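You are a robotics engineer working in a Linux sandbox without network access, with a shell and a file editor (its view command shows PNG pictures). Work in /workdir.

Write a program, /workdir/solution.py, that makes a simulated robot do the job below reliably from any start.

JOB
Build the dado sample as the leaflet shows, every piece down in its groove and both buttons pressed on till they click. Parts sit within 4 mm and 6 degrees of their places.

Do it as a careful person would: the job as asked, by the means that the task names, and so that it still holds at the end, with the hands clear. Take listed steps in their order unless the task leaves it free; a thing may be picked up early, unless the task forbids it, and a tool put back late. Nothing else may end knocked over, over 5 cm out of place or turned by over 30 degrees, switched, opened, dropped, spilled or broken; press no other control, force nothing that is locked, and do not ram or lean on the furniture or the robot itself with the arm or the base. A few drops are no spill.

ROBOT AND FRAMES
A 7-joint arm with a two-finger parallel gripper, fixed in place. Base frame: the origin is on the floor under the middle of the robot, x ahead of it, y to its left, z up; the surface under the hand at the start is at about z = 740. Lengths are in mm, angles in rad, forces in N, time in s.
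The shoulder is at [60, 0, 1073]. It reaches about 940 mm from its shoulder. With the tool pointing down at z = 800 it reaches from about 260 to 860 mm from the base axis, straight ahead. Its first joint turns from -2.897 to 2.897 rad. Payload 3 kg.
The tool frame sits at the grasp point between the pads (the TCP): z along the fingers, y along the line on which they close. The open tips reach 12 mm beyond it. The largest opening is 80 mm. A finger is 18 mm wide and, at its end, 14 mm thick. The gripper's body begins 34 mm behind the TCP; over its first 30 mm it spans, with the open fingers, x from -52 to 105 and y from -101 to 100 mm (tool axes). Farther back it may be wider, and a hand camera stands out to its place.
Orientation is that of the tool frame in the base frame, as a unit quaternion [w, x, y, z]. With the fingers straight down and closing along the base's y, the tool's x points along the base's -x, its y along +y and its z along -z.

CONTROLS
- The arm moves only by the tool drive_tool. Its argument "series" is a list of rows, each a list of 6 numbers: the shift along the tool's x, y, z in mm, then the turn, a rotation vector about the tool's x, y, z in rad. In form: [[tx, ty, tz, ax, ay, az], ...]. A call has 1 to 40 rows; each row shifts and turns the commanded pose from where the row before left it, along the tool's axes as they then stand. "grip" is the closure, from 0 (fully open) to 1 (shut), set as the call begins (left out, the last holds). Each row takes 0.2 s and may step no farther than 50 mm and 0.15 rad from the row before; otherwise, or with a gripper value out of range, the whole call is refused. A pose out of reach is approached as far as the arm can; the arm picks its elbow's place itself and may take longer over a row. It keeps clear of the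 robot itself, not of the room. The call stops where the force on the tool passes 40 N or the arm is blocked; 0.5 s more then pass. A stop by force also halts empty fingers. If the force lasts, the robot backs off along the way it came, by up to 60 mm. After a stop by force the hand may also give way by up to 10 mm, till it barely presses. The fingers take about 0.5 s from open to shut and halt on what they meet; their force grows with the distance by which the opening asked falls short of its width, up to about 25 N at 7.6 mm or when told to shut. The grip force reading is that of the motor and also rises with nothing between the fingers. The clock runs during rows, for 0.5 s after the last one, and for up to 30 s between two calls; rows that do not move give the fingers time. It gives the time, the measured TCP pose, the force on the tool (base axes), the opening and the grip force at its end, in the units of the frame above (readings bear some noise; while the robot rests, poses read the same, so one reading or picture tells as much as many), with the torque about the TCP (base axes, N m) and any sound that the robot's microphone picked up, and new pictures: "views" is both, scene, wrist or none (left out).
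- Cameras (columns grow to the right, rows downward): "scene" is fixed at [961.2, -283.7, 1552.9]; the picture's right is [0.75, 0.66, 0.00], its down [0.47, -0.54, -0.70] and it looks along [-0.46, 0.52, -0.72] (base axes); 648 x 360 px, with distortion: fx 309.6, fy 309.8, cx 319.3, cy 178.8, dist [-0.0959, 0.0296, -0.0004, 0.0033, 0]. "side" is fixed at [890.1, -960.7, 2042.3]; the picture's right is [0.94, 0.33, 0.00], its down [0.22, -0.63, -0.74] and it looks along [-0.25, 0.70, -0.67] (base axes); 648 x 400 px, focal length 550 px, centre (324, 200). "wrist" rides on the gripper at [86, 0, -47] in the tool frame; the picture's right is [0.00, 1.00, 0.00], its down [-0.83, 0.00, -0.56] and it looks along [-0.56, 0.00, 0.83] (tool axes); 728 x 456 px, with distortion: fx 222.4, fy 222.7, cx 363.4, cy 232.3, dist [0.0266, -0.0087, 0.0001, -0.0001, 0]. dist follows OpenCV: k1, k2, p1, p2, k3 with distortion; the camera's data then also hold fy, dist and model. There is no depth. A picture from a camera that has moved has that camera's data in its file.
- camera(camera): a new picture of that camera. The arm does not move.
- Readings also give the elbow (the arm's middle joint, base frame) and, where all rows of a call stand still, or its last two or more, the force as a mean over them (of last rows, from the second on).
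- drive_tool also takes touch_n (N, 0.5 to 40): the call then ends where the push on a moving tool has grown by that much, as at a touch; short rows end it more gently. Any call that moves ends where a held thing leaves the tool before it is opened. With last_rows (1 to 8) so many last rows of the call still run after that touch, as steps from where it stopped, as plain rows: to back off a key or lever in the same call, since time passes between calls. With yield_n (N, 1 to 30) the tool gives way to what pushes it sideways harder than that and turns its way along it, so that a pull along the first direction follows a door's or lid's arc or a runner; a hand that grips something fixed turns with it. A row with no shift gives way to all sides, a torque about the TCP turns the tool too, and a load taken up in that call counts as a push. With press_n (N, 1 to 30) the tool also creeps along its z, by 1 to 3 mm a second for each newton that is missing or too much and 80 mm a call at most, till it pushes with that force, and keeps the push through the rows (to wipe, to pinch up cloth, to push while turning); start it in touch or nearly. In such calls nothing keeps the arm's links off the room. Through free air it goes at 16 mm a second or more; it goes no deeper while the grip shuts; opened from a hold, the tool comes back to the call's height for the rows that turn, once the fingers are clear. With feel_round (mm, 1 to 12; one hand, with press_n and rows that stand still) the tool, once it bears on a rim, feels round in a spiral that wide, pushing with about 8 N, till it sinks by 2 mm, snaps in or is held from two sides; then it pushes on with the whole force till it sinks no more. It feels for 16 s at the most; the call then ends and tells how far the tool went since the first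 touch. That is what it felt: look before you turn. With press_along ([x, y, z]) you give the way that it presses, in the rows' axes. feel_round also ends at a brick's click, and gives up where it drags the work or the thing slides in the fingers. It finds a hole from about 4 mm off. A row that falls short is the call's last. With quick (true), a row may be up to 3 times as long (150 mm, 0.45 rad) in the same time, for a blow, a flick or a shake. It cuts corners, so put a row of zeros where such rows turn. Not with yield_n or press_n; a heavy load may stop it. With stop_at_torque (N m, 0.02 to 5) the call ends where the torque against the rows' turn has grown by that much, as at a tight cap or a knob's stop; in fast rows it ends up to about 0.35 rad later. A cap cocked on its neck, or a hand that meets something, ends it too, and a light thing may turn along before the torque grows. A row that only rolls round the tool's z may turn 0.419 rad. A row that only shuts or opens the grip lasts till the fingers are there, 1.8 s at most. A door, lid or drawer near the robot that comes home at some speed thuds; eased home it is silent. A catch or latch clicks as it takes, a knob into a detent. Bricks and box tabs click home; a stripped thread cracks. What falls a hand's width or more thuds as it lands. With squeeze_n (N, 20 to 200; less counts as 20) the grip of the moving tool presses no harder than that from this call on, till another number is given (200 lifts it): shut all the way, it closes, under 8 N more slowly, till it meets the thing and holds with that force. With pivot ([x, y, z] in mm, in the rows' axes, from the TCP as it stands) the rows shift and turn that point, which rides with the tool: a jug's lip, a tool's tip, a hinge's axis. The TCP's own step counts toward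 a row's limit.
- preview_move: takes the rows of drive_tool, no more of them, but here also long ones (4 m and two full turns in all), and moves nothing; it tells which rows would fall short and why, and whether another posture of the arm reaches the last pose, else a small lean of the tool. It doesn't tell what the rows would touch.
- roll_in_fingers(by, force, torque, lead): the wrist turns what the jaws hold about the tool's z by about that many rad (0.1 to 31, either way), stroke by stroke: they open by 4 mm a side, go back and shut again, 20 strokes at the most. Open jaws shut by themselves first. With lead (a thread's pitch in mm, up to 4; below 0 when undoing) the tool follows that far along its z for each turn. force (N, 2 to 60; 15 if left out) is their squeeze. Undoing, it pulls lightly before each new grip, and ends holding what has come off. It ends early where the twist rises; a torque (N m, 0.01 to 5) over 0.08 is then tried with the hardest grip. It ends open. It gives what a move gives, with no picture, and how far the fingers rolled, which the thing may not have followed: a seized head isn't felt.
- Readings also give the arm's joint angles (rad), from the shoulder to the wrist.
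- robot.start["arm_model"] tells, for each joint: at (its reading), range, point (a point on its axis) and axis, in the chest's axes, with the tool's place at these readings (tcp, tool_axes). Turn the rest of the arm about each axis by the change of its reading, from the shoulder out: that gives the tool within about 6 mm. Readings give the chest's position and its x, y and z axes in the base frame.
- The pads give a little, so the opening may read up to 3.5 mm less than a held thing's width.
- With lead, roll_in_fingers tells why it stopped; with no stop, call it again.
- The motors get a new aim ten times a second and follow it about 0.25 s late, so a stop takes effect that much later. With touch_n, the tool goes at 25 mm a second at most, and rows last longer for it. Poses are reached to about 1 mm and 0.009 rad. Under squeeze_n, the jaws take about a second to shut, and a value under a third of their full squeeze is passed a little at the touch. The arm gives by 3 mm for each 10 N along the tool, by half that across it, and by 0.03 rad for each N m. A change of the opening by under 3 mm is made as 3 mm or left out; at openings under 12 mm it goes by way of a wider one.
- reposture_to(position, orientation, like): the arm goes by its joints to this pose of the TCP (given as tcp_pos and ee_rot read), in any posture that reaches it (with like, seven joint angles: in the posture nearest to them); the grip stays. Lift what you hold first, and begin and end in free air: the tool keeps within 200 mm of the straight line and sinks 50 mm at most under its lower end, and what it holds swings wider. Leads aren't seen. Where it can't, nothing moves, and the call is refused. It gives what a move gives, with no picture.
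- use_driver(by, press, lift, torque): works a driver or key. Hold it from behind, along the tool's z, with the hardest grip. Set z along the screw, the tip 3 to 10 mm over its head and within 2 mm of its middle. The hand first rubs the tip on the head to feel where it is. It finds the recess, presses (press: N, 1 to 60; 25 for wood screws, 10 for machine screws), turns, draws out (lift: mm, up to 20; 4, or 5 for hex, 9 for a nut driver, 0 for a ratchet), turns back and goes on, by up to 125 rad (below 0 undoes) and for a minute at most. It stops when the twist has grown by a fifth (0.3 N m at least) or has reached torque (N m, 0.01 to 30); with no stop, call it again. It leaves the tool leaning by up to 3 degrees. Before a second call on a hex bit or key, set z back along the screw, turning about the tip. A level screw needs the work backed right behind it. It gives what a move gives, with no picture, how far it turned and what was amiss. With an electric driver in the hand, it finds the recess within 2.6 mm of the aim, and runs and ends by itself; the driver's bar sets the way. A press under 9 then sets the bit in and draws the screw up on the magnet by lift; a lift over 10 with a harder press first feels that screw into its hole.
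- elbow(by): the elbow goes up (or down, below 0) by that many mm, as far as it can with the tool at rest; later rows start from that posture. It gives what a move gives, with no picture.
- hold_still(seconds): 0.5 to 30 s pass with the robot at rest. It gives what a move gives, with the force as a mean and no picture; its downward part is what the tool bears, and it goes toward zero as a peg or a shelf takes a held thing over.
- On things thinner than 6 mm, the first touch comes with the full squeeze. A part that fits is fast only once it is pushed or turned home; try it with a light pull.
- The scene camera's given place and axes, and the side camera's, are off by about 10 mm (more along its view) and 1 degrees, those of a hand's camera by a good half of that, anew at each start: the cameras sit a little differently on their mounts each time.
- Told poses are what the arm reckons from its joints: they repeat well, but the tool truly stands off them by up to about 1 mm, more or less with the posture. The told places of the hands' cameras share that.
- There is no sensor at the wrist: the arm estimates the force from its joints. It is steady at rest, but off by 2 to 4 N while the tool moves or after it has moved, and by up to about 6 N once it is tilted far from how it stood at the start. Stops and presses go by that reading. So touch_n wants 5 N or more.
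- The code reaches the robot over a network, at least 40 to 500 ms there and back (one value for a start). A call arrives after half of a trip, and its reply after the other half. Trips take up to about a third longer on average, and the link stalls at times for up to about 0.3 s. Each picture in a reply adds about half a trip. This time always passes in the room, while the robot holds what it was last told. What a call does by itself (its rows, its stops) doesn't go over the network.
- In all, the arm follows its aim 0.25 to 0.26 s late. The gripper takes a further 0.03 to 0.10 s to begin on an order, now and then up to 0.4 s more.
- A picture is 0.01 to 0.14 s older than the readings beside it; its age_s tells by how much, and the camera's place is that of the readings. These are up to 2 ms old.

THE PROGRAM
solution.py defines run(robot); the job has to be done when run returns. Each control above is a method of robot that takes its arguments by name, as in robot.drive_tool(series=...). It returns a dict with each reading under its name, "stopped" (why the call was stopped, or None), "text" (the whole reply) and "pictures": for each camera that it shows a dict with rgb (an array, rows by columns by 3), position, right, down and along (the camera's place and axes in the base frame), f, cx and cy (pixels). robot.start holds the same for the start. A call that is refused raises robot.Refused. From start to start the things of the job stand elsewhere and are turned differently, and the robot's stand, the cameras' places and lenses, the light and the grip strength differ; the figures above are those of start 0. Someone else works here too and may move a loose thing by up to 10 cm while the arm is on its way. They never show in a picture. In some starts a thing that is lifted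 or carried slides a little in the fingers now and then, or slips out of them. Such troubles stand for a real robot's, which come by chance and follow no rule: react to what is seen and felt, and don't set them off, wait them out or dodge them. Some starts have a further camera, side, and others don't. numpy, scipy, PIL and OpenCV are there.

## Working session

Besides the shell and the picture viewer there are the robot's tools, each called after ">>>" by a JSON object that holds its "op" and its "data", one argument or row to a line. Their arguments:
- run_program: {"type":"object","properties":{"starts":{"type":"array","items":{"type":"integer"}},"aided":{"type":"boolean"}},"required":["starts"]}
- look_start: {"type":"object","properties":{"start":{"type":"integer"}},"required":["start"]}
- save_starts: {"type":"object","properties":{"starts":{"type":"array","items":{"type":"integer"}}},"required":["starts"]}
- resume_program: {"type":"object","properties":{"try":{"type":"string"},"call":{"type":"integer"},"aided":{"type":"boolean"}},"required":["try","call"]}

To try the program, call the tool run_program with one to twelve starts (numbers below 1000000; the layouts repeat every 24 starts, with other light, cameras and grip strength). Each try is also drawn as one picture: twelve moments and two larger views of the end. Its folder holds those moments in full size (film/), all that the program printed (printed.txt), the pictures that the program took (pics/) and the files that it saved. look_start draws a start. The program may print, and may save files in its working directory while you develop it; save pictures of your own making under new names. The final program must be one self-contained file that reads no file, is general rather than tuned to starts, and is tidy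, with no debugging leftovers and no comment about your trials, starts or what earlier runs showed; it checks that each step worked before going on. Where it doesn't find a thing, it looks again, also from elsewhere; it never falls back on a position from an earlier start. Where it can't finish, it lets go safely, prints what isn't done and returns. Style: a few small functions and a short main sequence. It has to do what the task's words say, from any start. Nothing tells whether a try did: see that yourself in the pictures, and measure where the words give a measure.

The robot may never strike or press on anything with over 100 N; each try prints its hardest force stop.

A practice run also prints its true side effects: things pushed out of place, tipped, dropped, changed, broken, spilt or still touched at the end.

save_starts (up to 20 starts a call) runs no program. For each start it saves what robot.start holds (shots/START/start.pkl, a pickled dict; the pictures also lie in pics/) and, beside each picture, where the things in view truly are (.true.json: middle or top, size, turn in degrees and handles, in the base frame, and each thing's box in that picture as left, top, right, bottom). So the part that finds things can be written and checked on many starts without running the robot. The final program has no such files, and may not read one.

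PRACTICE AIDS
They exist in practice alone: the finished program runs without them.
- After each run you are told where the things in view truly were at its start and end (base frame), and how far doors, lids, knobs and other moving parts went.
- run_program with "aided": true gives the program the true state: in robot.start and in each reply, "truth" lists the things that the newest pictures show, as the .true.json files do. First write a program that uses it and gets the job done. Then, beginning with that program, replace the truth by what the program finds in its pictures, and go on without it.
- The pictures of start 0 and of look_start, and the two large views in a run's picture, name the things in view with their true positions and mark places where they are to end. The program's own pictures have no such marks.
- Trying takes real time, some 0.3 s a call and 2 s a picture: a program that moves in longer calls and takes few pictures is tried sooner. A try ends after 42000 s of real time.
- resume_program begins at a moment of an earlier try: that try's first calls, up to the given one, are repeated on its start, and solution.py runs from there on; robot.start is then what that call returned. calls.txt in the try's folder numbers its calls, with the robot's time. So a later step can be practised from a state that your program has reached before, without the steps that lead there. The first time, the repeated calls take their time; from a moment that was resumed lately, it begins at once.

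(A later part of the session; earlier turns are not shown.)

>>> {"op": "run_program", "data": {
  "starts": [24,25,28,30,31,33,36,37,38,42,43,45]
}}

```text
start 24: the program ran to its end; ended at 1612 s after 1040 calls; force stops 0; side effects: none; picture: runs/038_start24/film.png
truly, at the start (base frame, mm): beadboard middle [251.0, 414.0, 813.0], turned -45.0 degrees; beadboard middle [294.0, 456.0, 813.0], turned -45.0 degrees; beadboard middle [336.0, 498.0, 813.0], turned -45.0 degrees; beadboard middle [378.0, 541.0, 813.0], turned -45.0 degrees; fluted post middle [381.0, 647.0, 841.0], turned 50.0 degrees; plinth block middle [209.0, 475.0, 783.0], turned 130.0 degrees; beadboard middle [626.0, 39.0, 813.0], turned -45.0 degrees; beadboard middle [668.0, 81.0, 813.0], turned -45.0 degrees; beadboard middle [711.0, 124.0, 813.0], turned -45.0 degrees; beadboard middle [753.0, 166.0, 813.0], turned -45.0 degrees; fluted post middle [792.0, 270.0, 829.0], turned 122.0 degrees; plinth block middle [845.0, 173.0, 783.0], turned 131.0 degrees; skirting board middle [515.0, 303.0, 776.0], turned -45.0 degrees; shoe moulding middle [484.0, 271.0, 761.0], turned -45.0 degrees; grooved top rail middle [450.0, 237.0, 766.0], turned -45.0 degrees; chair rail middle [408.0, 196.0, 761.0], turned -45.0 degrees
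truly, at the end (base frame, mm): beadboard middle [516.0, 432.0, 831.0], turned -45.0 degrees; beadboard middle [592.0, 356.0, 831.0], turned -45.0 degrees; beadboard middle [643.0, 304.0, 831.0], turned -45.0 degrees; beadboard middle [491.0, 457.0, 831.0], turned -45.0 degrees; fluted post middle [470.0, 478.0, 849.0], turned -45.0 degrees; plinth block middle [451.0, 459.0, 803.0], turned -44.0 degrees; beadboard middle [617.0, 330.0, 831.0], turned -45.0 degrees; beadboard middle [567.0, 381.0, 831.0], turned -45.0 degrees; beadboard middle [670.0, 278.0, 831.0], turned -45.0 degrees; beadboard middle [542.0, 407.0, 831.0], turned -45.0 degrees; fluted post middle [690.0, 257.0, 849.0], turned 135.0 degrees; plinth block middle [671.0, 238.0, 803.0], turned -45.0 degrees; skirting board middle [569.0, 356.0, 796.0], turned -45.0 degrees; shoe moulding middle [557.0, 343.0, 786.0], turned -45.0 degrees; grooved top rail middle [580.0, 368.0, 896.0], turned 135.0 degrees; chair rail middle [577.0, 364.0, 919.0], turned -45.0 degrees
The sample is built and both buttons have clicked.

start 25: the program ran to its end; ended at 1688 s after 978 calls; force stops 0; side effects: none; picture: runs/038_start25/film.png
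truly, at the start (base frame, mm): beadboard middle [216.0, 449.0, 813.0], turned -45.0 degrees; beadboard middle [258.0, 491.0, 813.0], turned -45.0 degrees; beadboard middle [301.0, 534.0, 813.0], turned -45.0 degrees; beadboard middle [343.0, 576.0, 813.0], turned -45.0 degrees; fluted post middle [106.0, 544.0, 841.0], turned 35.0 degrees; plinth block middle [264.0, 421.0, 783.0], turned -151.0 degrees; beadboard middle [590.0, 74.0, 813.0], turned -45.0 degrees; beadboard middle [633.0, 117.0, 813.0], turned -45.0 degrees; beadboard middle [675.0, 159.0, 813.0], turned -45.0 degrees; beadboard middle [718.0, 201.0, 813.0], turned -45.0 degrees; fluted post middle [592.0, -12.0, 841.0], turned -70.0 degrees; plinth block middle [659.0, 59.0, 783.0], turned -9.0 degrees; skirting board middle [479.0, 338.0, 776.0], turned -45.0 degrees; shoe moulding middle [448.0, 307.0, 761.0], turned -45.0 degrees; grooved top rail middle [414.0, 273.0, 766.0], turned -45.0 degrees; chair rail middle [216.0, 312.0, 749.0], turned 136.0 degrees
truly, at the end (base frame, mm): beadboard middle [607.0, 341.0, 831.0], turned -45.0 degrees; beadboard middle [480.0, 468.0, 831.0], turned -45.0 degrees; beadboard middle [634.0, 314.0, 831.0], turned -45.0 degrees; beadboard middle [455.0, 492.0, 831.0], turned -45.0 degrees; fluted post middle [434.0, 513.0, 849.0], turned -45.0 degrees; plinth block middle [415.0, 494.0, 803.0], turned 134.0 degrees; beadboard middle [581.0, 367.0, 831.0], turned -44.0 degrees; beadboard middle [556.0, 392.0, 831.0], turned -45.0 degrees; beadboard middle [506.0, 443.0, 831.0], turned -45.0 degrees; beadboard middle [531.0, 417.0, 831.0], turned -45.0 degrees; fluted post middle [655.0, 293.0, 849.0], turned 135.0 degrees; plinth block middle [636.0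, 274.0, 803.0], turned -45.0 degrees; skirting board middle [534.0, 391.0, 796.0], turned -45.0 degrees; shoe moulding middle [521.0, 380.0, 786.0], turned -45.0 degrees; grooved top rail middle [544.0, 404.0, 896.0], turned -45.0 degrees; chair rail middle [541.0, 400.0, 919.0], turned -45.0 degrees
The sample is built and both buttons have clicked.

start 28: the program ran to its end; ended at 2231 s after 1570 calls; force stops 0; side effects: none; picture: runs/038_start28/film.png
truly, at the start (base frame, mm): beadboard middle [357.0, 449.0, 813.0], turned -45.0 degrees; beadboard middle [400.0, 491.0, 813.0], turned -45.0 degrees; beadboard middle [442.0, 534.0, 813.0], turned -45.0 degrees; beadboard middle [484.0, 576.0, 813.0], turned -45.0 degrees; fluted post middle [250.0, 737.0, 758.0], turned -47.0 degrees; plinth block middle [310.0, 507.0, 783.0], turned 56.0 degrees; beadboard middle [732.0, 74.0, 813.0], turned -45.0 degrees; beadboard middle [774.0, 117.0, 813.0], turned -45.0 degrees; beadboard middle [817.0, 159.0, 813.0], turned -45.0 degrees; beadboard middle [859.0, 202.0, 813.0], turned -45.0 degrees; fluted post middle [753.0, 207.0, 841.0], turned 82.0 degrees; plinth block middle [725.0, 144.0, 783.0], turned 13.0 degrees; skirting board middle [621.0, 338.0, 776.0], turned -45.0 degrees; shoe moulding middle [590.0, 307.0, 761.0], turned -45.0 degrees; grooved top rail middle [556.0, 273.0, 766.0], turned -45.0 degrees; chair rail middle [514.0, 231.0, 761.0], turned -45.0 degrees
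truly, at the end (base frame, mm): beadboard middle [647.0, 442.0, 831.0], turned -45.0 degrees; beadboard middle [622.0, 467.0, 831.0], turned -45.0 degrees; beadboard middle [749.0, 342.0, 831.0], turned -45.0 degrees; beadboard middle [597.0, 493.0, 831.0], turned -45.0 degrees; fluted post middle [796.0, 293.0, 849.0], turned -45.0 degrees; plinth block middle [557.0, 494.0, 803.0], turned 136.0 degrees; beadboard middle [723.0, 367.0, 831.0], turned -45.0 degrees; beadboard middle [698.0, 392.0, 831.0], turned -45.0 degrees; beadboard middle [775.0, 315.0, 831.0], turned -45.0 degrees; beadboard middle [673.0, 417.0, 831.0], turned -45.0 degrees; fluted post middle [576.0, 513.0, 849.0], turned 135.0 degrees; plinth block middle [777.0, 274.0, 803.0], turned 135.0 degrees; skirting board middle [675.0, 392.0, 796.0], turned -45.0 degrees; shoe moulding middle [663.0, 379.0, 786.0], turned -45.0 degrees; grooved top rail middle [686.0, 404.0, 896.0], turned -45.0 degrees; chair rail middle [683.0, 400.0, 919.0], turned -45.0 degrees
Trying again: the post doesn't get down to its rest
Trying again: stopped in row 4: the held thing left the tool; the commanded pose is now the measured one
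Trying again: the plinth block doesn't go in
Trying again: stopped in row 5: the held thing left the tool; the commanded pose is now the measured one
Trying again: the beadboard doesn't go in
The sample is built and both buttons have clicked.

start 30: the program ran to its end; ended at 2189 s after 1445 calls; force stops 0; side effects: none; picture: runs/038_start30/film.png
truly, at the start (base frame, mm): beadboard middle [251.0, 414.0, 813.0], turned -45.0 degrees; beadboard middle [294.0, 456.0, 813.0], turned -45.0 degrees; beadboard middle [336.0, 498.0, 813.0], turned -45.0 degrees; beadboard middle [378.0, 541.0, 813.0], turned -45.0 degrees; fluted post middle [81.0, 633.0, 755.0], turned -139.0 degrees; plinth block middle [184.0, 661.0, 748.0], turned -163.0 degrees; beadboard middle [626.0, 39.0, 813.0], turned -45.0 degrees; beadboard middle [668.0, 81.0, 813.0], turned -45.0 degrees; beadboard middle [711.0, 124.0, 813.0], turned -45.0 degrees; beadboard middle [753.0, 166.0, 813.0], turned -45.0 degrees; fluted post middle [690.0, -2.0, 841.0], turned 82.0 degrees; plinth block middle [528.0, 66.0, 783.0], turned -73.0 degrees; skirting board middle [515.0, 303.0, 776.0], turned -45.0 degrees; shoe moulding middle [484.0, 271.0, 761.0], turned -45.0 degrees; grooved top rail middle [421.0, 279.0, 766.0], turned 137.0 degrees; chair rail middle [323.0, 230.0, 758.0], turned 129.0 degrees
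truly, at the end (base frame, mm): beadboard middle [541.0, 407.0, 831.0], turned -45.0 degrees; beadboard middle [516.0, 432.0, 831.0], turned -45.0 degrees; beadboard middle [642.0, 306.0, 831.0], turned -44.0 degrees; beadboard middle [491.0, 458.0, 831.0], turned -45.0 degrees; fluted post middle [470.0, 478.0, 849.0], turned 135.0 degrees; plinth block middle [450.0, 459.0, 803.0], turned 135.0 degrees; beadboard middle [617.0, 331.0, 831.0], turned -46.0 degrees; beadboard middle [591.0, 357.0, 831.0], turned -46.0 degrees; beadboard middle [669.0, 279.0, 831.0], turned -45.0 degrees; beadboard middle [566.0, 382.0, 831.0], turned -46.0 degrees; fluted post middle [690.0, 258.0, 849.0], turned -45.0 degrees; plinth block middle [671.0, 239.0, 803.0], turned 135.0 degrees; skirting board middle [568.0, 356.0, 796.0], turned -45.0 degrees; shoe moulding middle [557.0, 343.0, 786.0], turned -45.0 degrees; grooved top rail middle [579.0, 368.0, 896.0], turned 135.0 degrees; chair rail middle [576.0, 364.0, 919.0], turned -45.0 degrees
Trying again: stopped in row 3: the held thing left the tool; the commanded pose is now the measured one
Trying again: the skirting board doesn't come up
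Trying again: the beadboard doesn't come up
Trying again: the beadboard doesn't come up
The sample is built and both buttons have clicked.

start 31: the program ran to its end; ended at 1366 s after 921 calls; force stops 0; side effects: none; picture: runs/038_start31/film.png
truly, at the start (base frame, mm): beadboard middle [145.0, 590.0, 813.0], turned -45.0 degrees; beadboard middle [187.0, 633.0, 813.0], turned -45.0 degrees; beadboard middle [230.0, 675.0, 813.0], turned -45.0 degrees; beadboard middle [272.0, 718.0, 813.0], turned -45.0 degrees; fluted post middle [98.0, 571.0, 841.0], turned 99.0 degrees; plinth block middle [41.0, 711.0, 783.0], turned -23.0 degrees; beadboard middle [520.0, 216.0, 813.0], turned -45.0 degrees; beadboard middle [562.0, 258.0, 813.0], turned -45.0 degrees; beadboard middle [605.0, 301.0, 813.0], turned -45.0 degrees; beadboard middle [647.0, 343.0, 813.0], turned -45.0 degrees; fluted post middle [648.0, 410.0, 841.0], turned -54.0 degrees; plinth block middle [481.0, 134.0, 771.0], turned -61.0 degrees; skirting board middle [409.0, 479.0, 776.0], turned -45.0 degrees; shoe moulding middle [378.0, 448.0, 761.0], turned -45.0 degrees; grooved top rail middle [366.0, 399.0, 766.0], turned 134.0 degrees; chair rail middle [302.0, 373.0, 761.0], turned -45.0 degrees
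truly, at the end (base frame, mm): beadboard middle [435.0, 584.0, 831.0], turned -45.0 degrees; beadboard middle [409.0, 609.0, 831.0], turned -45.0 degrees; beadboard middle [536.0, 483.0, 831.0], turned -44.0 degrees; beadboard middle [384.0, 634.0, 831.0], turned -45.0 degrees; fluted post middle [364.0, 655.0, 849.0], turned 135.0 degrees; plinth block middle [345.0, 636.0, 803.0], turned -45.0 degrees; beadboard middle [510.0, 508.0, 831.0], turned -45.0 degrees; beadboard middle [485.0, 533.0, 831.0], turned -45.0 degrees; beadboard middle [563.0, 455.0, 831.0], turned -45.0 degrees; beadboard middle [460.0, 558.0, 831.0], turned -45.0 degrees; fluted post middle [584.0, 434.0, 849.0], turned -45.0 degrees; plinth block middle [565.0, 415.0, 803.0], turned -45.0 degrees; skirting board middle [463.0, 533.0, 796.0], turned -45.0 degrees; shoe moulding middle [451.0, 520.0, 786.0], turned -45.0 degrees; grooved top rail middle [473.0, 545.0, 896.0], turned -45.0 degrees; chair rail middle [471.0, 541.0, 919.0], turned -45.0 degrees
The sample is built and both buttons have clicked.

start 33: the program ran to its end; ended at 1838 s after 1209 calls; force stops 1, the hardest at 40 N; side effects: none; picture: runs/038_start33/film.png
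truly, at the start (base frame, mm): beadboard middle [449.0, -286.0, 813.0], turned -135.0 degrees; beadboard middle [491.0, -329.0, 813.0], turned -135.0 degrees; beadboard middle [534.0, -371.0, 813.0], turned -135.0 degrees; beadboard middle [576.0, -414.0, 813.0], turned -135.0 degrees; fluted post middle [706.0, -274.0, 829.0], turned 65.0 degrees; plinth block middle [685.0, -216.0, 755.0], turned -140.0 degrees; beadboard middle [74.0, -661.0, 813.0], turned -135.0 degrees; beadboard middle [117.0, -704.0, 813.0], turned -135.0 degrees; beadboard middle [159.0, -746.0, 813.0], turned -135.0 degrees; beadboard middle [202.0, -788.0, 813.0], turned -135.0 degrees; fluted post middle [55.0, -543.0, 829.0], turned -45.0 degrees; plinth block middle [373.0, -800.0, 755.0], turned -22.0 degrees; skirting board middle [338.0, -550.0, 776.0], turned -135.0 degrees; shoe moulding middle [307.0, -519.0, 761.0], turned -135.0 degrees; grooved top rail middle [273.0, -485.0, 766.0], turned -135.0 degrees; chair rail middle [231.0, -443.0, 761.0], turned -135.0 degrees
truly, at the end (base frame, mm): beadboard middle [367.0, -652.0, 831.0], turned -135.0 degrees; beadboard middle [467.0, -551.0, 831.0], turned -135.0 degrees; beadboard middle [314.0, -705.0, 831.0], turned -135.0 degrees; beadboard middle [493.0, -526.0, 831.0], turned -135.0 degrees; fluted post middle [513.0, -505.0, 849.0], turned 45.0 degrees; plinth block middle [274.0, -706.0, 803.0], turned -135.0 degrees; beadboard middle [392.0, -627.0, 831.0], turned -135.0 degrees; beadboard middle [442.0, -576.0, 831.0], turned -135.0 degrees; beadboard middle [341.0, -678.0, 831.0], turned -135.0 degrees; beadboard middle [417.0, -602.0, 831.0], turned -135.0 degrees; fluted post middle [293.0, -726.0, 849.0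], turned -135.0 degrees; plinth block middle [494.0, -486.0, 803.0], turned 45.0 degrees; skirting board middle [391.0, -604.0, 796.0], turned -135.0 degrees; shoe moulding middle [379.0, -593.0, 786.0], turned -135.0 degrees; grooved top rail middle [404.0, -615.0, 896.0], turned 45.0 degrees; chair rail middle [400.0, -613.0, 919.0], turned -135.0 degrees
Trying again: the beadboard doesn't come up
Trying again: the plinth block doesn't come up
The sample is built and both buttons have clicked.

start 36: the program ran to its end; ended at 1391 s after 956 calls; force stops 0; side effects: none; picture: runs/038_start36/film.png
truly, at the start (base frame, mm): beadboard middle [357.0, 378.0, 813.0], turned -45.0 degrees; beadboard middle [400.0, 421.0, 813.0], turned -45.0 degrees; beadboard middle [442.0, 463.0, 813.0], turned -45.0 degrees; beadboard middle [484.0, 505.0, 813.0], turned -45.0 degrees; fluted post middle [199.0, 606.0, 755.0], turned 62.0 degrees; plinth block middle [415.0, 559.0, 783.0], turned 127.0 degrees; beadboard middle [732.0, 3.0, 813.0], turned -45.0 degrees; beadboard middle [774.0, 46.0, 813.0], turned -45.0 degrees; beadboard middle [817.0, 88.0, 813.0], turned -45.0 degrees; beadboard middle [859.0, 131.0, 813.0], turned -45.0 degrees; fluted post middle [899.0, 72.0, 841.0], turned -35.0 degrees; plinth block middle [753.0, 107.0, 783.0], turned -26.0 degrees; skirting board middle [621.0, 267.0, 776.0], turned -45.0 degrees; shoe moulding middle [590.0, 236.0, 761.0], turned -45.0 degrees; grooved top rail middle [556.0, 202.0, 766.0], turned -45.0 degrees; chair rail middle [514.0, 160.0, 761.0], turned -45.0 degrees
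truly, at the end (base frame, mm): beadboard middle [747.0, 270.0, 831.0], turned -45.0 degrees; beadboard middle [647.0, 371.0, 831.0], turned -45.0 degrees; beadboard middle [622.0, 397.0, 831.0], turned -45.0 degrees; beadboard middle [596.0, 422.0, 831.0], turned -45.0 degrees; fluted post middle [576.0, 443.0, 849.0], turned -45.0 degrees; plinth block middle [556.0, 423.0, 803.0], turned 135.0 degrees; beadboard middle [722.0, 296.0, 831.0], turned -45.0 degrees; beadboard middle [697.0, 321.0, 831.0], turned -45.0 degrees; beadboard middle [775.0, 243.0, 831.0], turned -45.0 degrees; beadboard middle [672.0, 346.0, 831.0], turned -45.0 degrees; fluted post middle [796.0, 222.0, 849.0], turned -44.0 degrees; plinth block middle [777.0, 203.0, 803.0], turned 135.0 degrees; skirting board middle [675.0, 320.0, 796.0], turned -45.0 degrees; shoe moulding middle [663.0, 308.0, 786.0], turned -45.0 degrees; grooved top rail middle [685.0, 333.0, 896.0], turned -45.0 degrees; chair rail middle [682.0, 329.0, 919.0], turned -45.0 degrees
Trying again: the held thing left the tool; the commanded pose is now the measured one
The sample is built and both buttons have clicked.

start 37: the program ran to its end; ended at 1782 s after 1203 calls; force stops 0; side effects: none; picture: runs/038_start37/film.png
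truly, at the start (base frame, mm): beadboard middle [286.0, 378.0, 813.0], turned -45.0 degrees; beadboard middle [329.0, 421.0, 813.0], turned -45.0 degrees; beadboard middle [371.0, 463.0, 813.0], turned -45.0 degrees; beadboard middle [414.0, 506.0, 813.0], turned -45.0 degrees; fluted post middle [194.0, 502.0, 841.0], turned 178.0 degrees; plinth block middle [296.0, 324.0, 783.0], turned -145.0 degrees; beadboard middle [661.0, 4.0, 813.0], turned -45.0 degrees; beadboard middle [704.0, 46.0, 813.0], turned -45.0 degrees; beadboard middle [746.0, 88.0, 813.0], turned -45.0 degrees; beadboard middle [788.0, 131.0, 813.0], turned -45.0 degrees; fluted post middle [892.0, 145.0, 841.0], turned 89.0 degrees; plinth block middle [944.0, 26.0, 771.0], turned -79.0 degrees; skirting board middle [550.0, 267.0, 776.0], turned -45.0 degrees; shoe moulding middle [519.0, 236.0, 761.0], turned -45.0 degrees; grooved top rail middle [485.0, 202.0, 766.0], turned -45.0 degrees; chair rail middle [427.0, 128.0, 755.0], turned -45.0 degrees
truly, at the end (base frame, mm): beadboard middle [652.0, 296.0, 831.0], turned -46.0 degrees; beadboard middle [551.0, 397.0, 831.0], turned -45.0 degrees; beadboard middle [678.0, 270.0, 831.0], turned -45.0 degrees; beadboard middle [525.0, 422.0, 831.0], turned -45.0 degrees; fluted post middle [505.0, 443.0, 849.0], turned 135.0 degrees; plinth block middle [485.0, 424.0, 803.0], turned 135.0 degrees; beadboard middle [626.0, 321.0, 831.0], turned -45.0 degrees; beadboard middle [705.0, 243.0, 831.0], turned -45.0 degrees; beadboard middle [576.0, 371.0, 831.0], turned -45.0 degrees; beadboard middle [601.0, 346.0, 831.0], turned -45.0 degrees; fluted post middle [725.0, 222.0, 849.0], turned -45.0 degrees; plinth block middle [706.0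, 203.0, 803.0], turned -45.0 degrees; skirting board middle [604.0, 321.0, 796.0], turned -45.0 degrees; shoe moulding middle [592.0, 309.0, 786.0], turned -45.0 degrees; grooved top rail middle [614.0, 333.0, 896.0], turned -45.0 degrees; chair rail middle [611.0, 329.0, 919.0], turned -45.0 degrees
Trying again: there is no way to take the chair rail
The sample is built and both buttons have clicked.

start 38: the program ran to its end; ended at 1477 s after 957 calls; force stops 1, the hardest at 52 N; side effects: none; picture: runs/038_start38/film.png
truly, at the start (base frame, mm): beadboard middle [322.0, 343.0, 813.0], turned -45.0 degrees; beadboard middle [364.0, 385.0, 813.0], turned -45.0 degrees; beadboard middle [407.0, 428.0, 813.0], turned -45.0 degrees; beadboard middle [449.0, 470.0, 813.0], turned -45.0 degrees; fluted post middle [252.0, 662.0, 755.0], turned -120.0 degrees; plinth block middle [484.0, 535.0, 783.0], turned -92.0 degrees; beadboard middle [697.0, -32.0, 813.0], turned -45.0 degrees; beadboard middle [739.0, 11.0, 813.0], turned -45.0 degrees; beadboard middle [781.0, 53.0, 813.0], turned -45.0 degrees; beadboard middle [824.0, 95.0, 813.0], turned -45.0 degrees; fluted post middle [853.0, -144.0, 829.0], turned 94.0 degrees; plinth block middle [851.0, 40.0, 783.0], turned 148.0 degrees; skirting board middle [585.0, 232.0, 776.0], turned -45.0 degrees; shoe moulding middle [554.0, 201.0, 761.0], turned -45.0 degrees; grooved top rail middle [520.0, 167.0, 766.0], turned -45.0 degrees; chair rail middle [498.0, 60.0, 759.0], turned 130.0 degrees
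truly, at the end (base frame, mm): beadboard middle [611.0, 335.0, 831.0], turned -45.0 degrees; beadboard middle [586.0, 360.0, 831.0], turned -45.0 degrees; beadboard middle [712.0, 233.0, 831.0], turned -45.0 degrees; beadboard middle [561.0, 386.0, 831.0], turned -45.0 degrees; fluted post middle [540.0, 407.0, 849.0], turned 135.0 degrees; plinth block middle [521.0, 387.0, 803.0], turned 135.0 degrees; beadboard middle [686.0, 259.0, 831.0], turned -45.0 degrees; beadboard middle [661.0, 284.0, 831.0], turned -45.0 degrees; beadboard middle [739.0, 206.0, 831.0], turned -45.0 degrees; beadboard middle [636.0, 309.0, 831.0], turned -45.0 degrees; fluted post middle [759.0, 185.0, 849.0], turned -45.0 degrees; plinth block middle [740.0, 166.0, 803.0], turned -45.0 degrees; skirting board middle [638.0, 284.0, 796.0], turned -45.0 degrees; shoe moulding middle [626.0, 272.0, 786.0], turned -45.0 degrees; grooved top rail middle [649.0, 297.0, 896.0], turned 135.0 degrees; chair rail middle [647.0, 293.0, 919.0], turned -45.0 degrees
Trying again: the chair rail has slid too far in the fingers
The sample is built and both buttons have clicked.

start 42: the program ran to its end; ended at 1609 s after 1105 calls; force stops 0; side effects: none; picture: runs/038_start42/film.png
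truly, at the start (base frame, mm): beadboard middle [286.0, 520.0, 813.0], turned -45.0 degrees; beadboard middle [329.0, 562.0, 813.0], turned -45.0 degrees; beadboard middle [371.0, 605.0, 813.0], turned -45.0 degrees; beadboard middle [414.0, 647.0, 813.0], turned -45.0 degrees; fluted post middle [194.0, 698.0, 829.0], turned 164.0 degrees; plinth block middle [290.0, 718.0, 783.0], turned 19.0 degrees; beadboard middle [661.0, 145.0, 813.0], turned -45.0 degrees; beadboard middle [704.0, 187.0, 813.0], turned -45.0 degrees; beadboard middle [746.0, 230.0, 813.0], turned -45.0 degrees; beadboard middle [788.0, 272.0, 813.0], turned -45.0 degrees; fluted post middle [818.0, 91.0, 841.0], turned -133.0 degrees; plinth block middle [670.0, 264.0, 783.0], turned -25.0 degrees; skirting board middle [550.0, 409.0, 776.0], turned -45.0 degrees; shoe moulding middle [519.0, 378.0, 761.0], turned -45.0 degrees; grooved top rail middle [485.0, 344.0, 766.0], turned -45.0 degrees; chair rail middle [443.0, 302.0, 761.0], turned -45.0 degrees
truly, at the end (base frame, mm): beadboard middle [576.0, 513.0, 831.0], turned -45.0 degrees; beadboard middle [551.0, 538.0, 831.0], turned -45.0 degrees; beadboard middle [677.0, 412.0, 831.0], turned -45.0 degrees; beadboard middle [526.0, 563.0, 831.0], turned -45.0 degrees; fluted post middle [505.0, 584.0, 849.0], turned 135.0 degrees; plinth block middle [486.0, 565.0, 803.0], turned 135.0 degrees; beadboard middle [652.0, 438.0, 831.0], turned -45.0 degrees; beadboard middle [627.0, 463.0, 831.0], turned -45.0 degrees; beadboard middle [705.0, 384.0, 831.0], turned -45.0 degrees; beadboard middle [602.0, 488.0, 831.0], turned -45.0 degrees; fluted post middle [726.0, 364.0, 849.0], turned 135.0 degrees; plinth block middle [706.0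, 345.0, 803.0], turned 135.0 degrees; skirting board middle [604.0, 462.0, 796.0], turned -45.0 degrees; shoe moulding middle [592.0, 450.0, 786.0], turned -45.0 degrees; grooved top rail middle [615.0, 475.0, 896.0], turned -45.0 degrees; chair rail middle [612.0, 470.0, 919.0], turned -45.0 degrees
Trying again: the skirting board doesn't come up
Trying again: the fingers don't get round the beadboard
The sample is built and both buttons have clicked.

start 43: the program ran to its end; ended at 1570 s after 1119 calls; force stops 0; side effects: none; picture: runs/038_start43/film.png
truly, at the start (base frame, mm): beadboard middle [251.0, 484.0, 813.0], turned -45.0 degrees; beadboard middle [294.0, 527.0, 813.0], turned -45.0 degrees; beadboard middle [336.0, 569.0, 813.0], turned -45.0 degrees; beadboard middle [378.0, 612.0, 813.0], turned -45.0 degrees; fluted post middle [166.0, 607.0, 841.0], turned 75.0 degrees; plinth block middle [138.0, 525.0, 783.0], turned -21.0 degrees; beadboard middle [626.0, 109.0, 813.0], turned -45.0 degrees; beadboard middle [668.0, 152.0, 813.0], turned -45.0 degrees; beadboard middle [711.0, 194.0, 813.0], turned -45.0 degrees; beadboard middle [753.0, 237.0, 813.0], turned -45.0 degrees; fluted post middle [636.0, 202.0, 841.0], turned -107.0 degrees; plinth block middle [773.0, 368.0, 771.0], turned 59.0 degrees; skirting board middle [515.0, 373.0, 776.0], turned -45.0 degrees; shoe moulding middle [484.0, 342.0, 761.0], turned -45.0 degrees; grooved top rail middle [450.0, 308.0, 766.0], turned -45.0 degrees; chair rail middle [503.0, 132.0, 760.0], turned -38.0 degrees
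truly, at the end (base frame, mm): beadboard middle [542.0, 477.0, 831.0], turned -45.0 degrees; beadboard middle [516.0, 502.0, 831.0], turned -45.0 degrees; beadboard middle [670.0, 349.0, 831.0], turned -45.0 degrees; beadboard middle [491.0, 528.0, 831.0], turned -46.0 degrees; fluted post middle [470.0, 549.0, 849.0], turned -45.0 degrees; plinth block middle [671.0, 309.0, 803.0], turned -45.0 degrees; beadboard middle [618.0, 401.0, 831.0], turned -45.0 degrees; beadboard middle [592.0, 426.0, 831.0], turned -46.0 degrees; beadboard middle [643.0, 375.0, 831.0], turned -45.0 degrees; beadboard middle [567.0, 452.0, 831.0], turned -45.0 degrees; fluted post middle [691.0, 328.0, 849.0], turned 135.0 degrees; plinth block middle [451.0, 529.0, 803.0], turned 135.0 degrees; skirting board middle [569.0, 426.0, 796.0], turned -45.0 degrees; shoe moulding middle [557.0, 414.0, 786.0], turned -45.0 degrees; grooved top rail middle [580.0, 438.0, 896.0], turned -45.0 degrees; chair rail middle [576.0, 435.0, 919.0], turned -45.0 degrees
The sample is built and both buttons have clicked.

start 45: the program ran to its end; ended at 1627 s after 1086 calls; force stops 0; side effects: none; picture: runs/038_start45/film.png
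truly, at the start (base frame, mm): beadboard middle [322.0, 414.0, 813.0], turned -45.0 degrees; beadboard middle [364.0, 456.0, 813.0], turned -45.0 degrees; beadboard middle [407.0, 499.0, 813.0], turned -45.0 degrees; beadboard middle [449.0, 541.0, 813.0], turned -45.0 degrees; fluted post middle [242.0, 710.0, 755.0], turned 27.0 degrees; plinth block middle [264.0, 423.0, 783.0], turned 109.0 degrees; beadboard middle [697.0, 39.0, 813.0], turned -45.0 degrees; beadboard middle [739.0, 81.0, 813.0], turned -45.0 degrees; beadboard middle [781.0, 124.0, 813.0], turned -45.0 degrees; beadboard middle [824.0, 166.0, 813.0], turned -45.0 degrees; fluted post middle [777.0, -66.0, 841.0], turned 178.0 degrees; plinth block middle [801.0, 77.0, 783.0], turned 38.0 degrees; skirting board middle [585.0, 303.0, 776.0], turned -45.0 degrees; shoe moulding middle [554.0, 272.0, 761.0], turned -45.0 degrees; grooved top rail middle [549.0, 218.0, 766.0], turned 136.0 degrees; chair rail middle [479.0, 196.0, 761.0], turned -45.0 degrees
truly, at the end (base frame, mm): beadboard middle [612.0, 407.0, 831.0], turned -45.0 degrees; beadboard middle [587.0, 432.0, 831.0], turned -45.0 degrees; beadboard middle [713.0, 306.0, 831.0], turned -45.0 degrees; beadboard middle [561.0, 457.0, 831.0], turned -45.0 degrees; fluted post middle [540.0, 478.0, 849.0], turned -45.0 degrees; plinth block middle [521.0, 459.0, 803.0], turned 135.0 degrees; beadboard middle [687.0, 331.0, 831.0], turned -44.0 degrees; beadboard middle [662.0, 356.0, 831.0], turned -45.0 degrees; beadboard middle [740.0, 279.0, 831.0], turned -45.0 degrees; beadboard middle [637.0, 381.0, 831.0], turned -45.0 degrees; fluted post middle [761.0, 257.0, 849.0], turned 135.0 degrees; plinth block middle [742.0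, 239.0, 803.0], turned -45.0 degrees; skirting board middle [639.0, 356.0, 796.0], turned -45.0 degrees; shoe moulding middle [626.0, 345.0, 786.0], turned -45.0 degrees; grooved top rail middle [651.0, 367.0, 896.0], turned -45.0 degrees; chair rail middle [647.0, 365.0, 919.0], turned -45.0 degrees
Trying again: the post doesn't come up
Trying again: the beadboard doesn't come up
The sample is built and both buttons have clicked.
```

```bash
cd /workdir
ls runs/038_start24 runs/038_start24/film; ls runs | tail -14; grep -h "stopped\|passed" runs/038_start33/calls.log runs/038_start38/calls.log | grep -v "touch_n" | cut -c1-260 | head
```

```text
runs/038_start24:
calls.log
calls.txt
film
film.png
log.txt
pics
printed.txt
rec.pkl
solution.py

runs/038_start24/film:
00_0s.png
01_47s.png
02_108s.png
03_173s.png
04_268s.png
05_384s.png
06_588s.png
07_768s.png
08_947s.png
09_1166s.png
10_1366s.png
11_1612s.png
036_start46
037_start46
038_start24
038_start25
038_start28
038_start30
038_start31
038_start33
038_start36
038_start37
038_start38
038_start42
038_start43
038_start45
358 552.7 drive 3 [ -0.1   0.1 -30. ] {} q -1.42 0.85 -0.03 1.24 0.03 1.05 -0.67 at [159.1, -747.1, 892.6] F [0.3, -0.9, -1.1] w 0.0 stopped in row 3: the held thing left the tool; the commanded pose is 
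482 771.4 drive 3 [ 24.6  -0.  -17.2] {} q -0.01 1.10 -0.11 1.15 -0.69 1.51 -0.76 at [698.4, -197.9, 794.6] F [0.9, -1.1, -3.1] w 0.0 stopped in row 3: the held thing left the tool; the commanded pose is 
   keys {'stopped in row 25': "the force on the tool changed by as much as was asked; the commanded pose now lies on the row's line, as far along as the tool got", 'heard': 'snap'}
   keys {'heard': 'snap', 'stopped in row 26': "the force on the tool changed by as much as was asked; the commanded pose now lies on the row's line, as far along as the tool got"}
759 1195.4 drive 1 [-0.  0. -0.] {'grip': 1.0} q -0.18 0.46 0.43 2.54 1.05 -0.04 0.00 at [495.1, 60.0, 763.8] F [1.5, 1.0, -1.0] w 46.6 stopped in row 1: the force on the tool passed its limit at 52 N (the 
   keys {'stopped in row 16': "the force on the tool changed by as much as was asked; the commanded pose now lies on the row's line, as far along as the tool got", 'heard': 'snap'}
   keys {'stopped in row 17': "the force on the tool changed by as much as was asked; the commanded pose now lies on the row's line, as far along as the tool got", 'heard': 'snap'}
```

View /workdir/runs/038_start28/film.png

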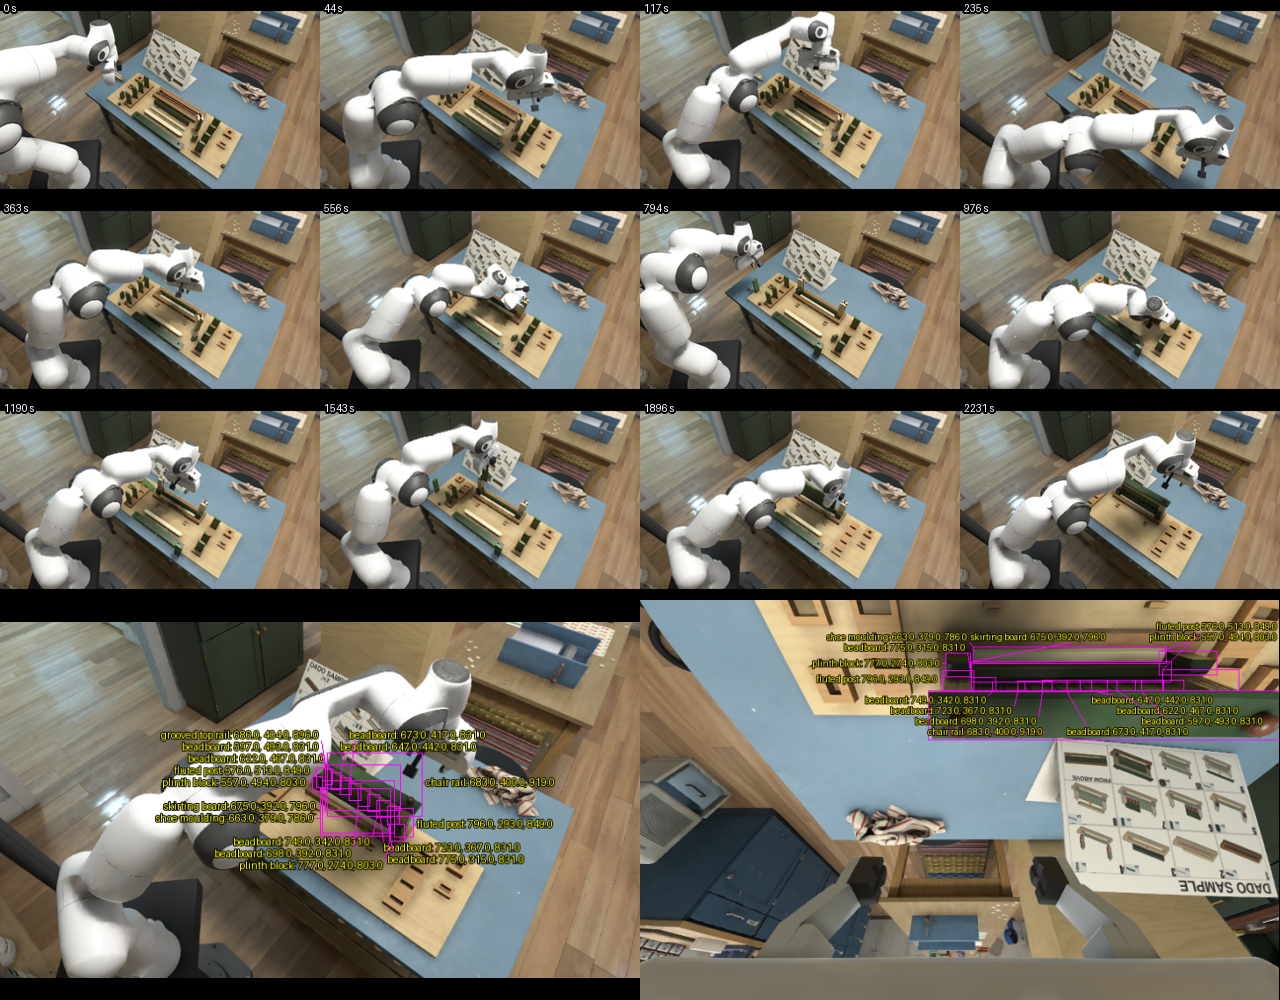

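```bash
cd /workdir && grep -n "passed its limit" runs/038_start33/calls.log | cut -c1-250; for s in 28; do grep -n -B7 -A9 "Trying again: the post doesn't get\|doesn't go in" runs/038_start$s/log.txt | cut -c1-170; done
```

```text
868:995 1534.5 drive 16 [31.  0. -0.] {'touch_n': 12} q -1.11 0.41 0.08 2.42 -0.09 0.31 -3.32 at [312.9, -413.0, 782.6] F [0.5, -0.7, -1.2] w 79.9 stopped in row 14: the force on the tool passed its limit at 40 N (the
54- 810  440 #35 locate post 2.8 @(-545,-72,6) tilt 90 yaw 49 moved 2.0
55- 815  440    plan post lean 10/-80 gap 12.0/12.0 at [-13.   0. 121.] w30 VIA @(-116,-140,89) tilt 0 yaw 180
56- 820  447 #36 hover post 0.53 0.41 [0.3 -0.4 0.1|-1 0 0]
57- 822  452    down post [0.3 0.1 0.3|-2 -1 1] None 49.9
58- 823  453    grip post [0.3 0.1 0.2|-2 -2 -6] 29.9 30.3
59- 837  463 #37 held post 0.19 [0.1 0.0 0.1|-0 1 0] 0.30/0.03/0.19 0.30/0.08/0.21 0.36/0.03/0.25 10.3 [-1.3 -0.1 2.7|-0 47 -0] base 0.31 [0.0 0.0 0.0|-0 0 -0] [-0.2 -0.8
60- 842  467    floor post [1.4 0.6 24.0|4 -6 4] True
61:Trying again: the post doesn't get down to its rest
62- 853  477 #38 held post 0.39 [11.6 -0.0 6.3|0 -20 -0] 0.45/0.22/0.25 0.50/0.30/0.31 0.60/0.39/0.39 5.4 [11.6 -0.0 6.3|0 -20 -0] base 0.00 [0.0 0.0 0.0|-0 0 -0] [0.3 0.
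63- 857  481    floor post [0.2 -0.0 -0.2|-1 -2 3] True
64- 864  494 #39 base  0.36 [0.2 0.1 -0.0|-0 0 -0]
65- 866  498 #40 base  0.36 [0.0 0.2 -0.0|-0 0 0]
66- 879  515 #43 locate post 3.4 @(-521,-211,6) tilt 90 yaw 48 moved 10.4
67- 881  515    plan post lean -27/63 gap 2.1/12.0 at [ -3.   0. 121.] w30 @(156,0,97) tilt 0 yaw 0
68- 886  524 #44 hover post 0.58 0.45 [-0.1 -0.1 -0.1|-1 -0 0]
69- 889  529    down post [0.1 0.1 0.7|-2 1 2] None 35.1
70- 890  530    grip post [0.0 0.0 0.7|-4 0 2] 29.9 29.7
--
132-1378  984    peck plint 10 [1.6 0.5] [1.5 1.8 20.2|12 -2 -2] -> [1.7 2.7 20.1|20 -3 -4] 20.3 True
133-1386  988    peck plint 10 [-0.9 -1.5] [0.0 -0.2 19.1|10 -1 -2] -> [0.1 0.7 19.0|19 -1 -1] 19.1 True
134-1394  993    peck plint 10 [-0.4  1.8] [0.8 2.9 20.3|11 -4 -3] -> [1.0 3.2 20.4|13 -3 -1] 20.5 True
135-1403  997    peck plint 10 [ 1.5 -1.1] [1.2 -0.2 19.1|7 -3 -1] -> [1.6 0.2 19.7|7 -3 -1] 19.8 True
136-1411 1001    peck plint 10 [-1.9 -0.2] [0.6 1.3 19.7|14 -6 -7] -> [1.1 2.5 19.3|23 -6 -5] 19.5 True
137-1419 1005    peck plint 10 [1.3 1.5] [1.6 3.4 20.2|16 -3 -2] -> [1.8 3.7 20.4|16 -3 -2] 20.5 True
138-1428 1010    peck plint 10 [ 0.1 -2.1] [0.8 -0.7 19.4|4 -3 -3] -> [1.1 -0.3 19.4|7 -2 -3] 19.5 True
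139:Trying again: the plinth block doesn't go in
140-1437 1017 #83 held plint 0.31 [0.3 0.0 -0.1|0 1 -0] 0.45/0.28/0.31 0.51/0.30/0.39 0.44/0.36/0.30 3.1 [3.0 -0.0 -1.3|0 10 -0] base 0.28 [-0.0 0.0 -0.0|-0 -0 0] [-1.0 0
141-1440 1022    floor plint [0.1 -0.2 1.2|-4 -3 -5] True
142-1448 1031 #84 base  0.36 [0.0 0.4 -0.0|-0 0 2]
143-1450 1035 #85 base  0.38 [0.1 0.4 -0.0|-0 0 2]
144-1462 1053 #88 locate plint 2.8 @(-45,-153,31) tilt 0 yaw -1 moved 4.7
145-1464 1053    plan plint lean -35/-35 gap 7.8/2.1 at [ 0. -9. 54.] w31 @(156,-26,51) tilt 0 yaw 0
146-1468 1061 #89 hover plint 0.49 0.45 [0.1 0.0 0.2|-0 0 0]
147-1470 1066    down plint [-0.0 0.6 0.2|0 1 -2] None 51.0
148-1472 1067    grip plint [-0.0 0.6 0.1|0 1 -2] 30.4 29.9
--
201-1857 1432    peck beadb 140 [ 1.5 -1.1] [1.5 -1.0 142.4|-1 1 -2] -> [1.6 -0.7 137.9|-4 2 -2] 138.0 True
202-1859 1433 #122 held beadb 0.54 [-0.1 -0.1 -0.1|2 -0 -0] 0.63/0.29/0.54 0.60/0.07/0.54 0.63/0.32/0.54 5.9 [-0.4 -0.1 0.0|2 4 -0] base 0.25 [0.2 0.1 0.0|-0 0 0] [-0.2 0
203-1870 1441    peck beadb 140 [-1.9 -0.2] [-2.1 -0.3 143.0|-4 -2 -2] -> [-1.6 -0.0 138.2|-4 -2 -2] 138.3 True
204-1873 1442 #123 held beadb 0.56 [-0.0 0.1 -0.0|-1 0 0] 0.63/0.29/0.56 0.63/0.07/0.56 0.63/0.36/0.56 3.9 [-1.0 0.1 0.5|-1 6 0] base 0.23 [-0.3 -0.1 0.0|0 -0 2] [0.3 -0.
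205-1882 1449    peck beadb 140 [1.3 1.5] [1.3 1.4 142.6|-3 2 -4] -> [1.3 1.5 138.3|-3 2 -4] 138.3 True
206-1885 1450 #124 held beadb 0.57 [-0.0 0.0 -0.0|-1 -0 0] 0.65/0.32/0.57 0.61/0.08/0.56 0.65/0.26/0.57 11.9 [0.3 0.0 0.1|-1 -17 0] base 0.24 [-0.1 0.1 0.0|-0 0 -1] [0.0 
207-1897 1459    peck beadb 140 [ 0.1 -2.1] [-0.0 -2.1 142.5|-2 1 -1] -> [0.4 -2.0 138.2|-3 -2 -1] 138.2 True
208:Trying again: the beadboard doesn't go in
209-1907 1467 #125 held beadb 0.56 [0.2 -0.0 -0.1|-2 2 0] 0.78/0.32/0.56 0.72/0.07/0.54 0.78/0.33/0.57 10.0 [0.4 -0.0 -0.3|-2 8 0] base 0.35 [-0.0 0.0 0.0|-0 -0 -0] [0.2 
210-1912 1472    floor beadb [-0.1 0.4 -1.4|0 3 -1] True
211-1919 1482 #126 base  0.36 [0.2 0.7 0.0|-0 0 2]
212-1922 1486 #127 base  0.40 [0.0 0.5 0.0|-0 0 1]
213-1938 1503 #130 locate beadb 2.3 @(-49,-147,61) tilt 180 yaw 1 moved 5.0
214-1939 1503    plan beadb lean 0/0 gap 12.0/3.0 at [  4.   0. 118.] w12 @(-126,0,79) tilt 0 yaw 0
215-1946 1516 #131 hover beadb 0.33 0.46 [0.0 -0.0 0.0|0 -0 10]
216-1949 1521    down beadb [0.1 0.6 0.2|-3 -3 -1] None 32.0
217-1950 1522    grip beadb [0.1 0.6 0.2|-3 -3 -1] 11.4 29.9
```

```bash
cd /workdir && grep -n -B12 -A14 "Trying again" runs/038_start37/log.txt | cut -c1-170; echo; grep -n -B7 -A9 "Trying again" runs/038_start38/log.txt | cut -c1-170; echo; grep -n -B5 -A8 "get round" runs/038_start42/log.txt | cut -c1-170
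```

```text
178-1551 1095 #86 hover top r 0.53 0.52 [-0.2 -0.1 -0.0|-0 0 0]
179-1555 1102    down top r [0.0 0.2 0.1|-1 -1 -1] None 43.9
180-1557 1103    grip top r [0.1 0.1 0.0|1 -2 -1] 23.6 33.2
181-1565 1110 #87 held top r 0.45 [0.2 -0.0 0.4|0 -6 -0] 0.49/0.56/0.45 0.48/0.56/0.43 0.49/0.57/0.45 0.3 [0.2 -0.0 0.5|0 -5 -0] base 0.06 [0.0 0.0 -0.0|-0 0 -0] [-0.3 0.
182-1574 1118 #88 held top r 0.38 [-0.0 -0.0 -0.0|-0 -1 0] 0.43/0.52/0.38 0.36/0.36/0.31 0.43/0.53/0.39 0.3 [-0.0 -0.0 -0.0|-0 -2 0] base 0.09 [0.0 0.0 0.0|-0 0 -0] [-0.1
183-1574 1118    peck top r 28 [0. 0.] [-0.0 0.0 30.6|5 0 1] -> [-0.2 0.3 18.5|5 1 1] 18.7 False
184-1577 1120 #89 held top r 0.39 [0.0 -0.0 -0.1|0 3 -0] 0.43/0.46/0.39 0.38/0.41/0.34 0.43/0.46/0.39 0.6 [0.0 -0.0 -0.1|0 3 -0] base 0.08 [0.0 0.0 0.0|-0 0 -0] [-0.0 0.4
185-1588 1128 #90 held top r 0.43 [-0.0 0.0 0.2|0 -5 -0] 0.51/0.54/0.43 0.51/0.48/0.43 0.52/0.54/0.44 0.4 [-0.0 0.0 0.3|0 -5 -0] base 0.08 [0.0 0.0 0.0|-0 0 -0] [-0.1 0.1
186-1588 1128    peck top r 14 [0. 0.] [-0.2 0.0 16.6|5 -2 1] -> [-0.1 -0.6 -0.1|-3 6 -1] 0.7 True
187-1602 1140 #91 after top r 0 0.58 [0.4 -0.6 -0.3|-10 -3 4] 0.58 0.17 0.11 0.13 base 0.36 [-0.3 0.1 0.0|0 -0 0]
188-1615 1158 #94 locate chair 3.2 @(12,-278,2) tilt 30 yaw 0 moved 0.4
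189-1615 1158    plan chair []
190:Trying again: there is no way to take the chair rail
191-1621 1167 #95 base  0.33 [-0.2 0.2 0.0|0 -0 -0]
192-1624 1171 #96 base  0.34 [-0.5 0.1 0.0|0 -0 -0]
193-1638 1188 #99 locate chair 3.1 @(12,-277,2) tilt 31 yaw 0 moved 0.2
194-1638 1188    plan chair []
195-1652 1206    shove  0 [-33.9 -34.    0. ] [47.3 -0.7 0.9|5 3 1] None
196-1669 1225 #102 locate chair 2.5 @(12,-300,-3) tilt 0 yaw 0 moved 17.2
197-1670 1225    plan chair []
198-1679 1242    shove  0 [-14.7 -15.    0. ] [20.8 -0.4 -0.8|-3 -2 -0] None
199-1693 1262 #105 locate chair 2.9 @(12,-311,-3) tilt 0 yaw 1 moved 5.6
200-1694 1262    plan chair lean 0/0 gap 4.3/12.0 at [-0. -5. 18.] w46 @(-0,-5,167) tilt 0 yaw -0
201-1699 1270 #106 hover chair 0.51 0.32 [0.0 0.1 -0.0|0 -0 -1]
202-1702 1276    down chair [-0.2 0.2 0.3|4 3 4] None 53.5
203-1703 1277    grip chair [-0.2 0.2 0.2|8 -3 -3] 45.4 33.1
204-1711 1284 #107 held chair 0.45 [0.0 0.1 0.7|-0 -0 -2] 0.50/0.61/0.45 0.49/0.59/0.44 0.55/0.62/0.47 0.7 [2.9 0.1 0.7|-0 -0 -2] base 0.00 [-0.0 0.0 0.0|-0 0 0] [-0.0 -0

185-1509 1162 #93 after top r 0 0.60 [0.4 -0.7 -0.2|-10 -2 6] 0.60 0.17 0.16 0.20 base 0.44 [-0.0 0.2 0.0|-0 0 -0]
186-1522 1182 #96 locate chair 3.1 @(59,-276,6) tilt 13 yaw 175 moved 1.3
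187-1522 1182    plan chair lean 13/0 gap 2.6/12.0 at [ 0. -5. 15.] w46 @(-0,-5,167) tilt 0 yaw -0
188-1526 1188 #97 hover chair 0.53 0.41 [0.1 -0.3 -0.1|-21 1 0]
189-1529 1194    down chair [0.9 -0.1 -0.3|-0 5 -1] None 50.6
190-1532 1195    grip chair [1.2 0.1 -0.3|-1 8 -5] 46.6 29.2
191-1543 1207 #98 held chair 0.03 [-0.0 -0.0 0.1|0 4 0] -0.05/0.02/0.03 -0.04/0.02/0.03 0.15/0.28/0.19 2.0 [2.2 -0.1 -7.5|0 91 -1] base 0.00 [-0.0 0.0 0.0|-0 -0 0] [-0.1 
192:Trying again: the chair rail has slid too far in the fingers
193-1551 1214 #99 held chair 0.02 [-0.0 -0.0 0.0|0 1 0] -0.05/0.01/0.02 -0.04/0.02/0.02 0.15/0.23/0.16 2.0 [-4.6 0.0 -7.0|-0 86 -0] base 0.11 [-0.0 -0.0 -0.0|0 0 -0] [-0.
194-1559 1219    floor chair [0.6 0.1 -2.7|-2 1 -2] True
195-1568 1230 #100 base  0.39 [-0.1 -0.1 0.0|-0 0 -1]
196-1572 1235 #101 base  0.37 [-0.3 -0.2 0.0|-0 0 -2]
197-1584 1254 #104 locate chair 3.7 @(4,-154,9) tilt 0 yaw -1 moved 3.2
198-1585 1254    plan chair lean 0/0 gap 2.7/12.0 at [-0. -5. 15.] w46 @(-0,-5,167) tilt 0 yaw -0
199-1590 1263 #105 hover chair 0.59 0.41 [0.0 0.0 -0.0|0 -0 -0]
200-1593 1268    down chair [0.3 0.2 -0.2|3 -2 1] None 53.7
201-1596 1270    grip chair [0.3 0.0 -0.2|3 -2 1] 45.3 29.8

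136-1125  943    peck beadb 12 [0. 0.] [-0.0 0.3 14.9|2 -1 1] -> [0.1 0.4 -0.1|2 -1 1] -0.1 True
137-1128  945 #80 after beadb None 0.60 [0.1 0.1 -0.0|-2 1 5] 0.60 0.50 0.47 0.48 base 0.41 [0.1 0.2 -0.0|0 0 -0]
138-1129  945    plan beadb lean 0/0 gap 12.0/12.0 at [ -2.   0. 111.] w12 @(-54,0,79) tilt 0 yaw -0
139-1132  951 #81 hover beadb 0.54 0.54 [-0.3 -0.3 0.0|-0 -1 2]
140-1134  955    down beadb [0.0 -0.3 -19.4|1 -0 1] stopped in row 6: the force on the tool changed by as much as was asked; the commanded pose now lies on the row's line
141:Trying again: the fingers don't get round the beadboard
142-1144  962 #82 base  0.51 [0.1 0.1 -0.0|0 0 -0]
143-1147  966 #83 base  0.48 [-0.0 0.1 -0.0|0 0 -1]
144-1160  983 #86 locate beadb 2.2 @(-265,-200,61) tilt 0 yaw -0 moved 0.5
145-1161  983    plan beadb lean 10/10 gap 12.0/5.3 at [ -1.   0. 118.] w12 @(-54,0,79) tilt 0 yaw -0
146-1168  994 #87 hover beadb 0.55 0.61 [0.0 -0.0 0.0|-0 0 1]
147-1170 1000    down beadb [-0.6 -0.3 0.5|0 8 0] None 32.4
148-1172 1000    grip beadb [-0.5 -0.3 0.3|0 8 0] 11.6 23.2
149-1180 1008 #88 held beadb 0.57 [-0.5 0.0 -0.2|-0 1 -0] 0.65/0.48/0.57 0.63/0.10/0.56 0.53/0.28/0.44 1.9 [3.3 0.1 -0.4|-1 -129 -0] base 0.35 [0.1 0.0 0.0|-0 0 -0] [-0.3
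```

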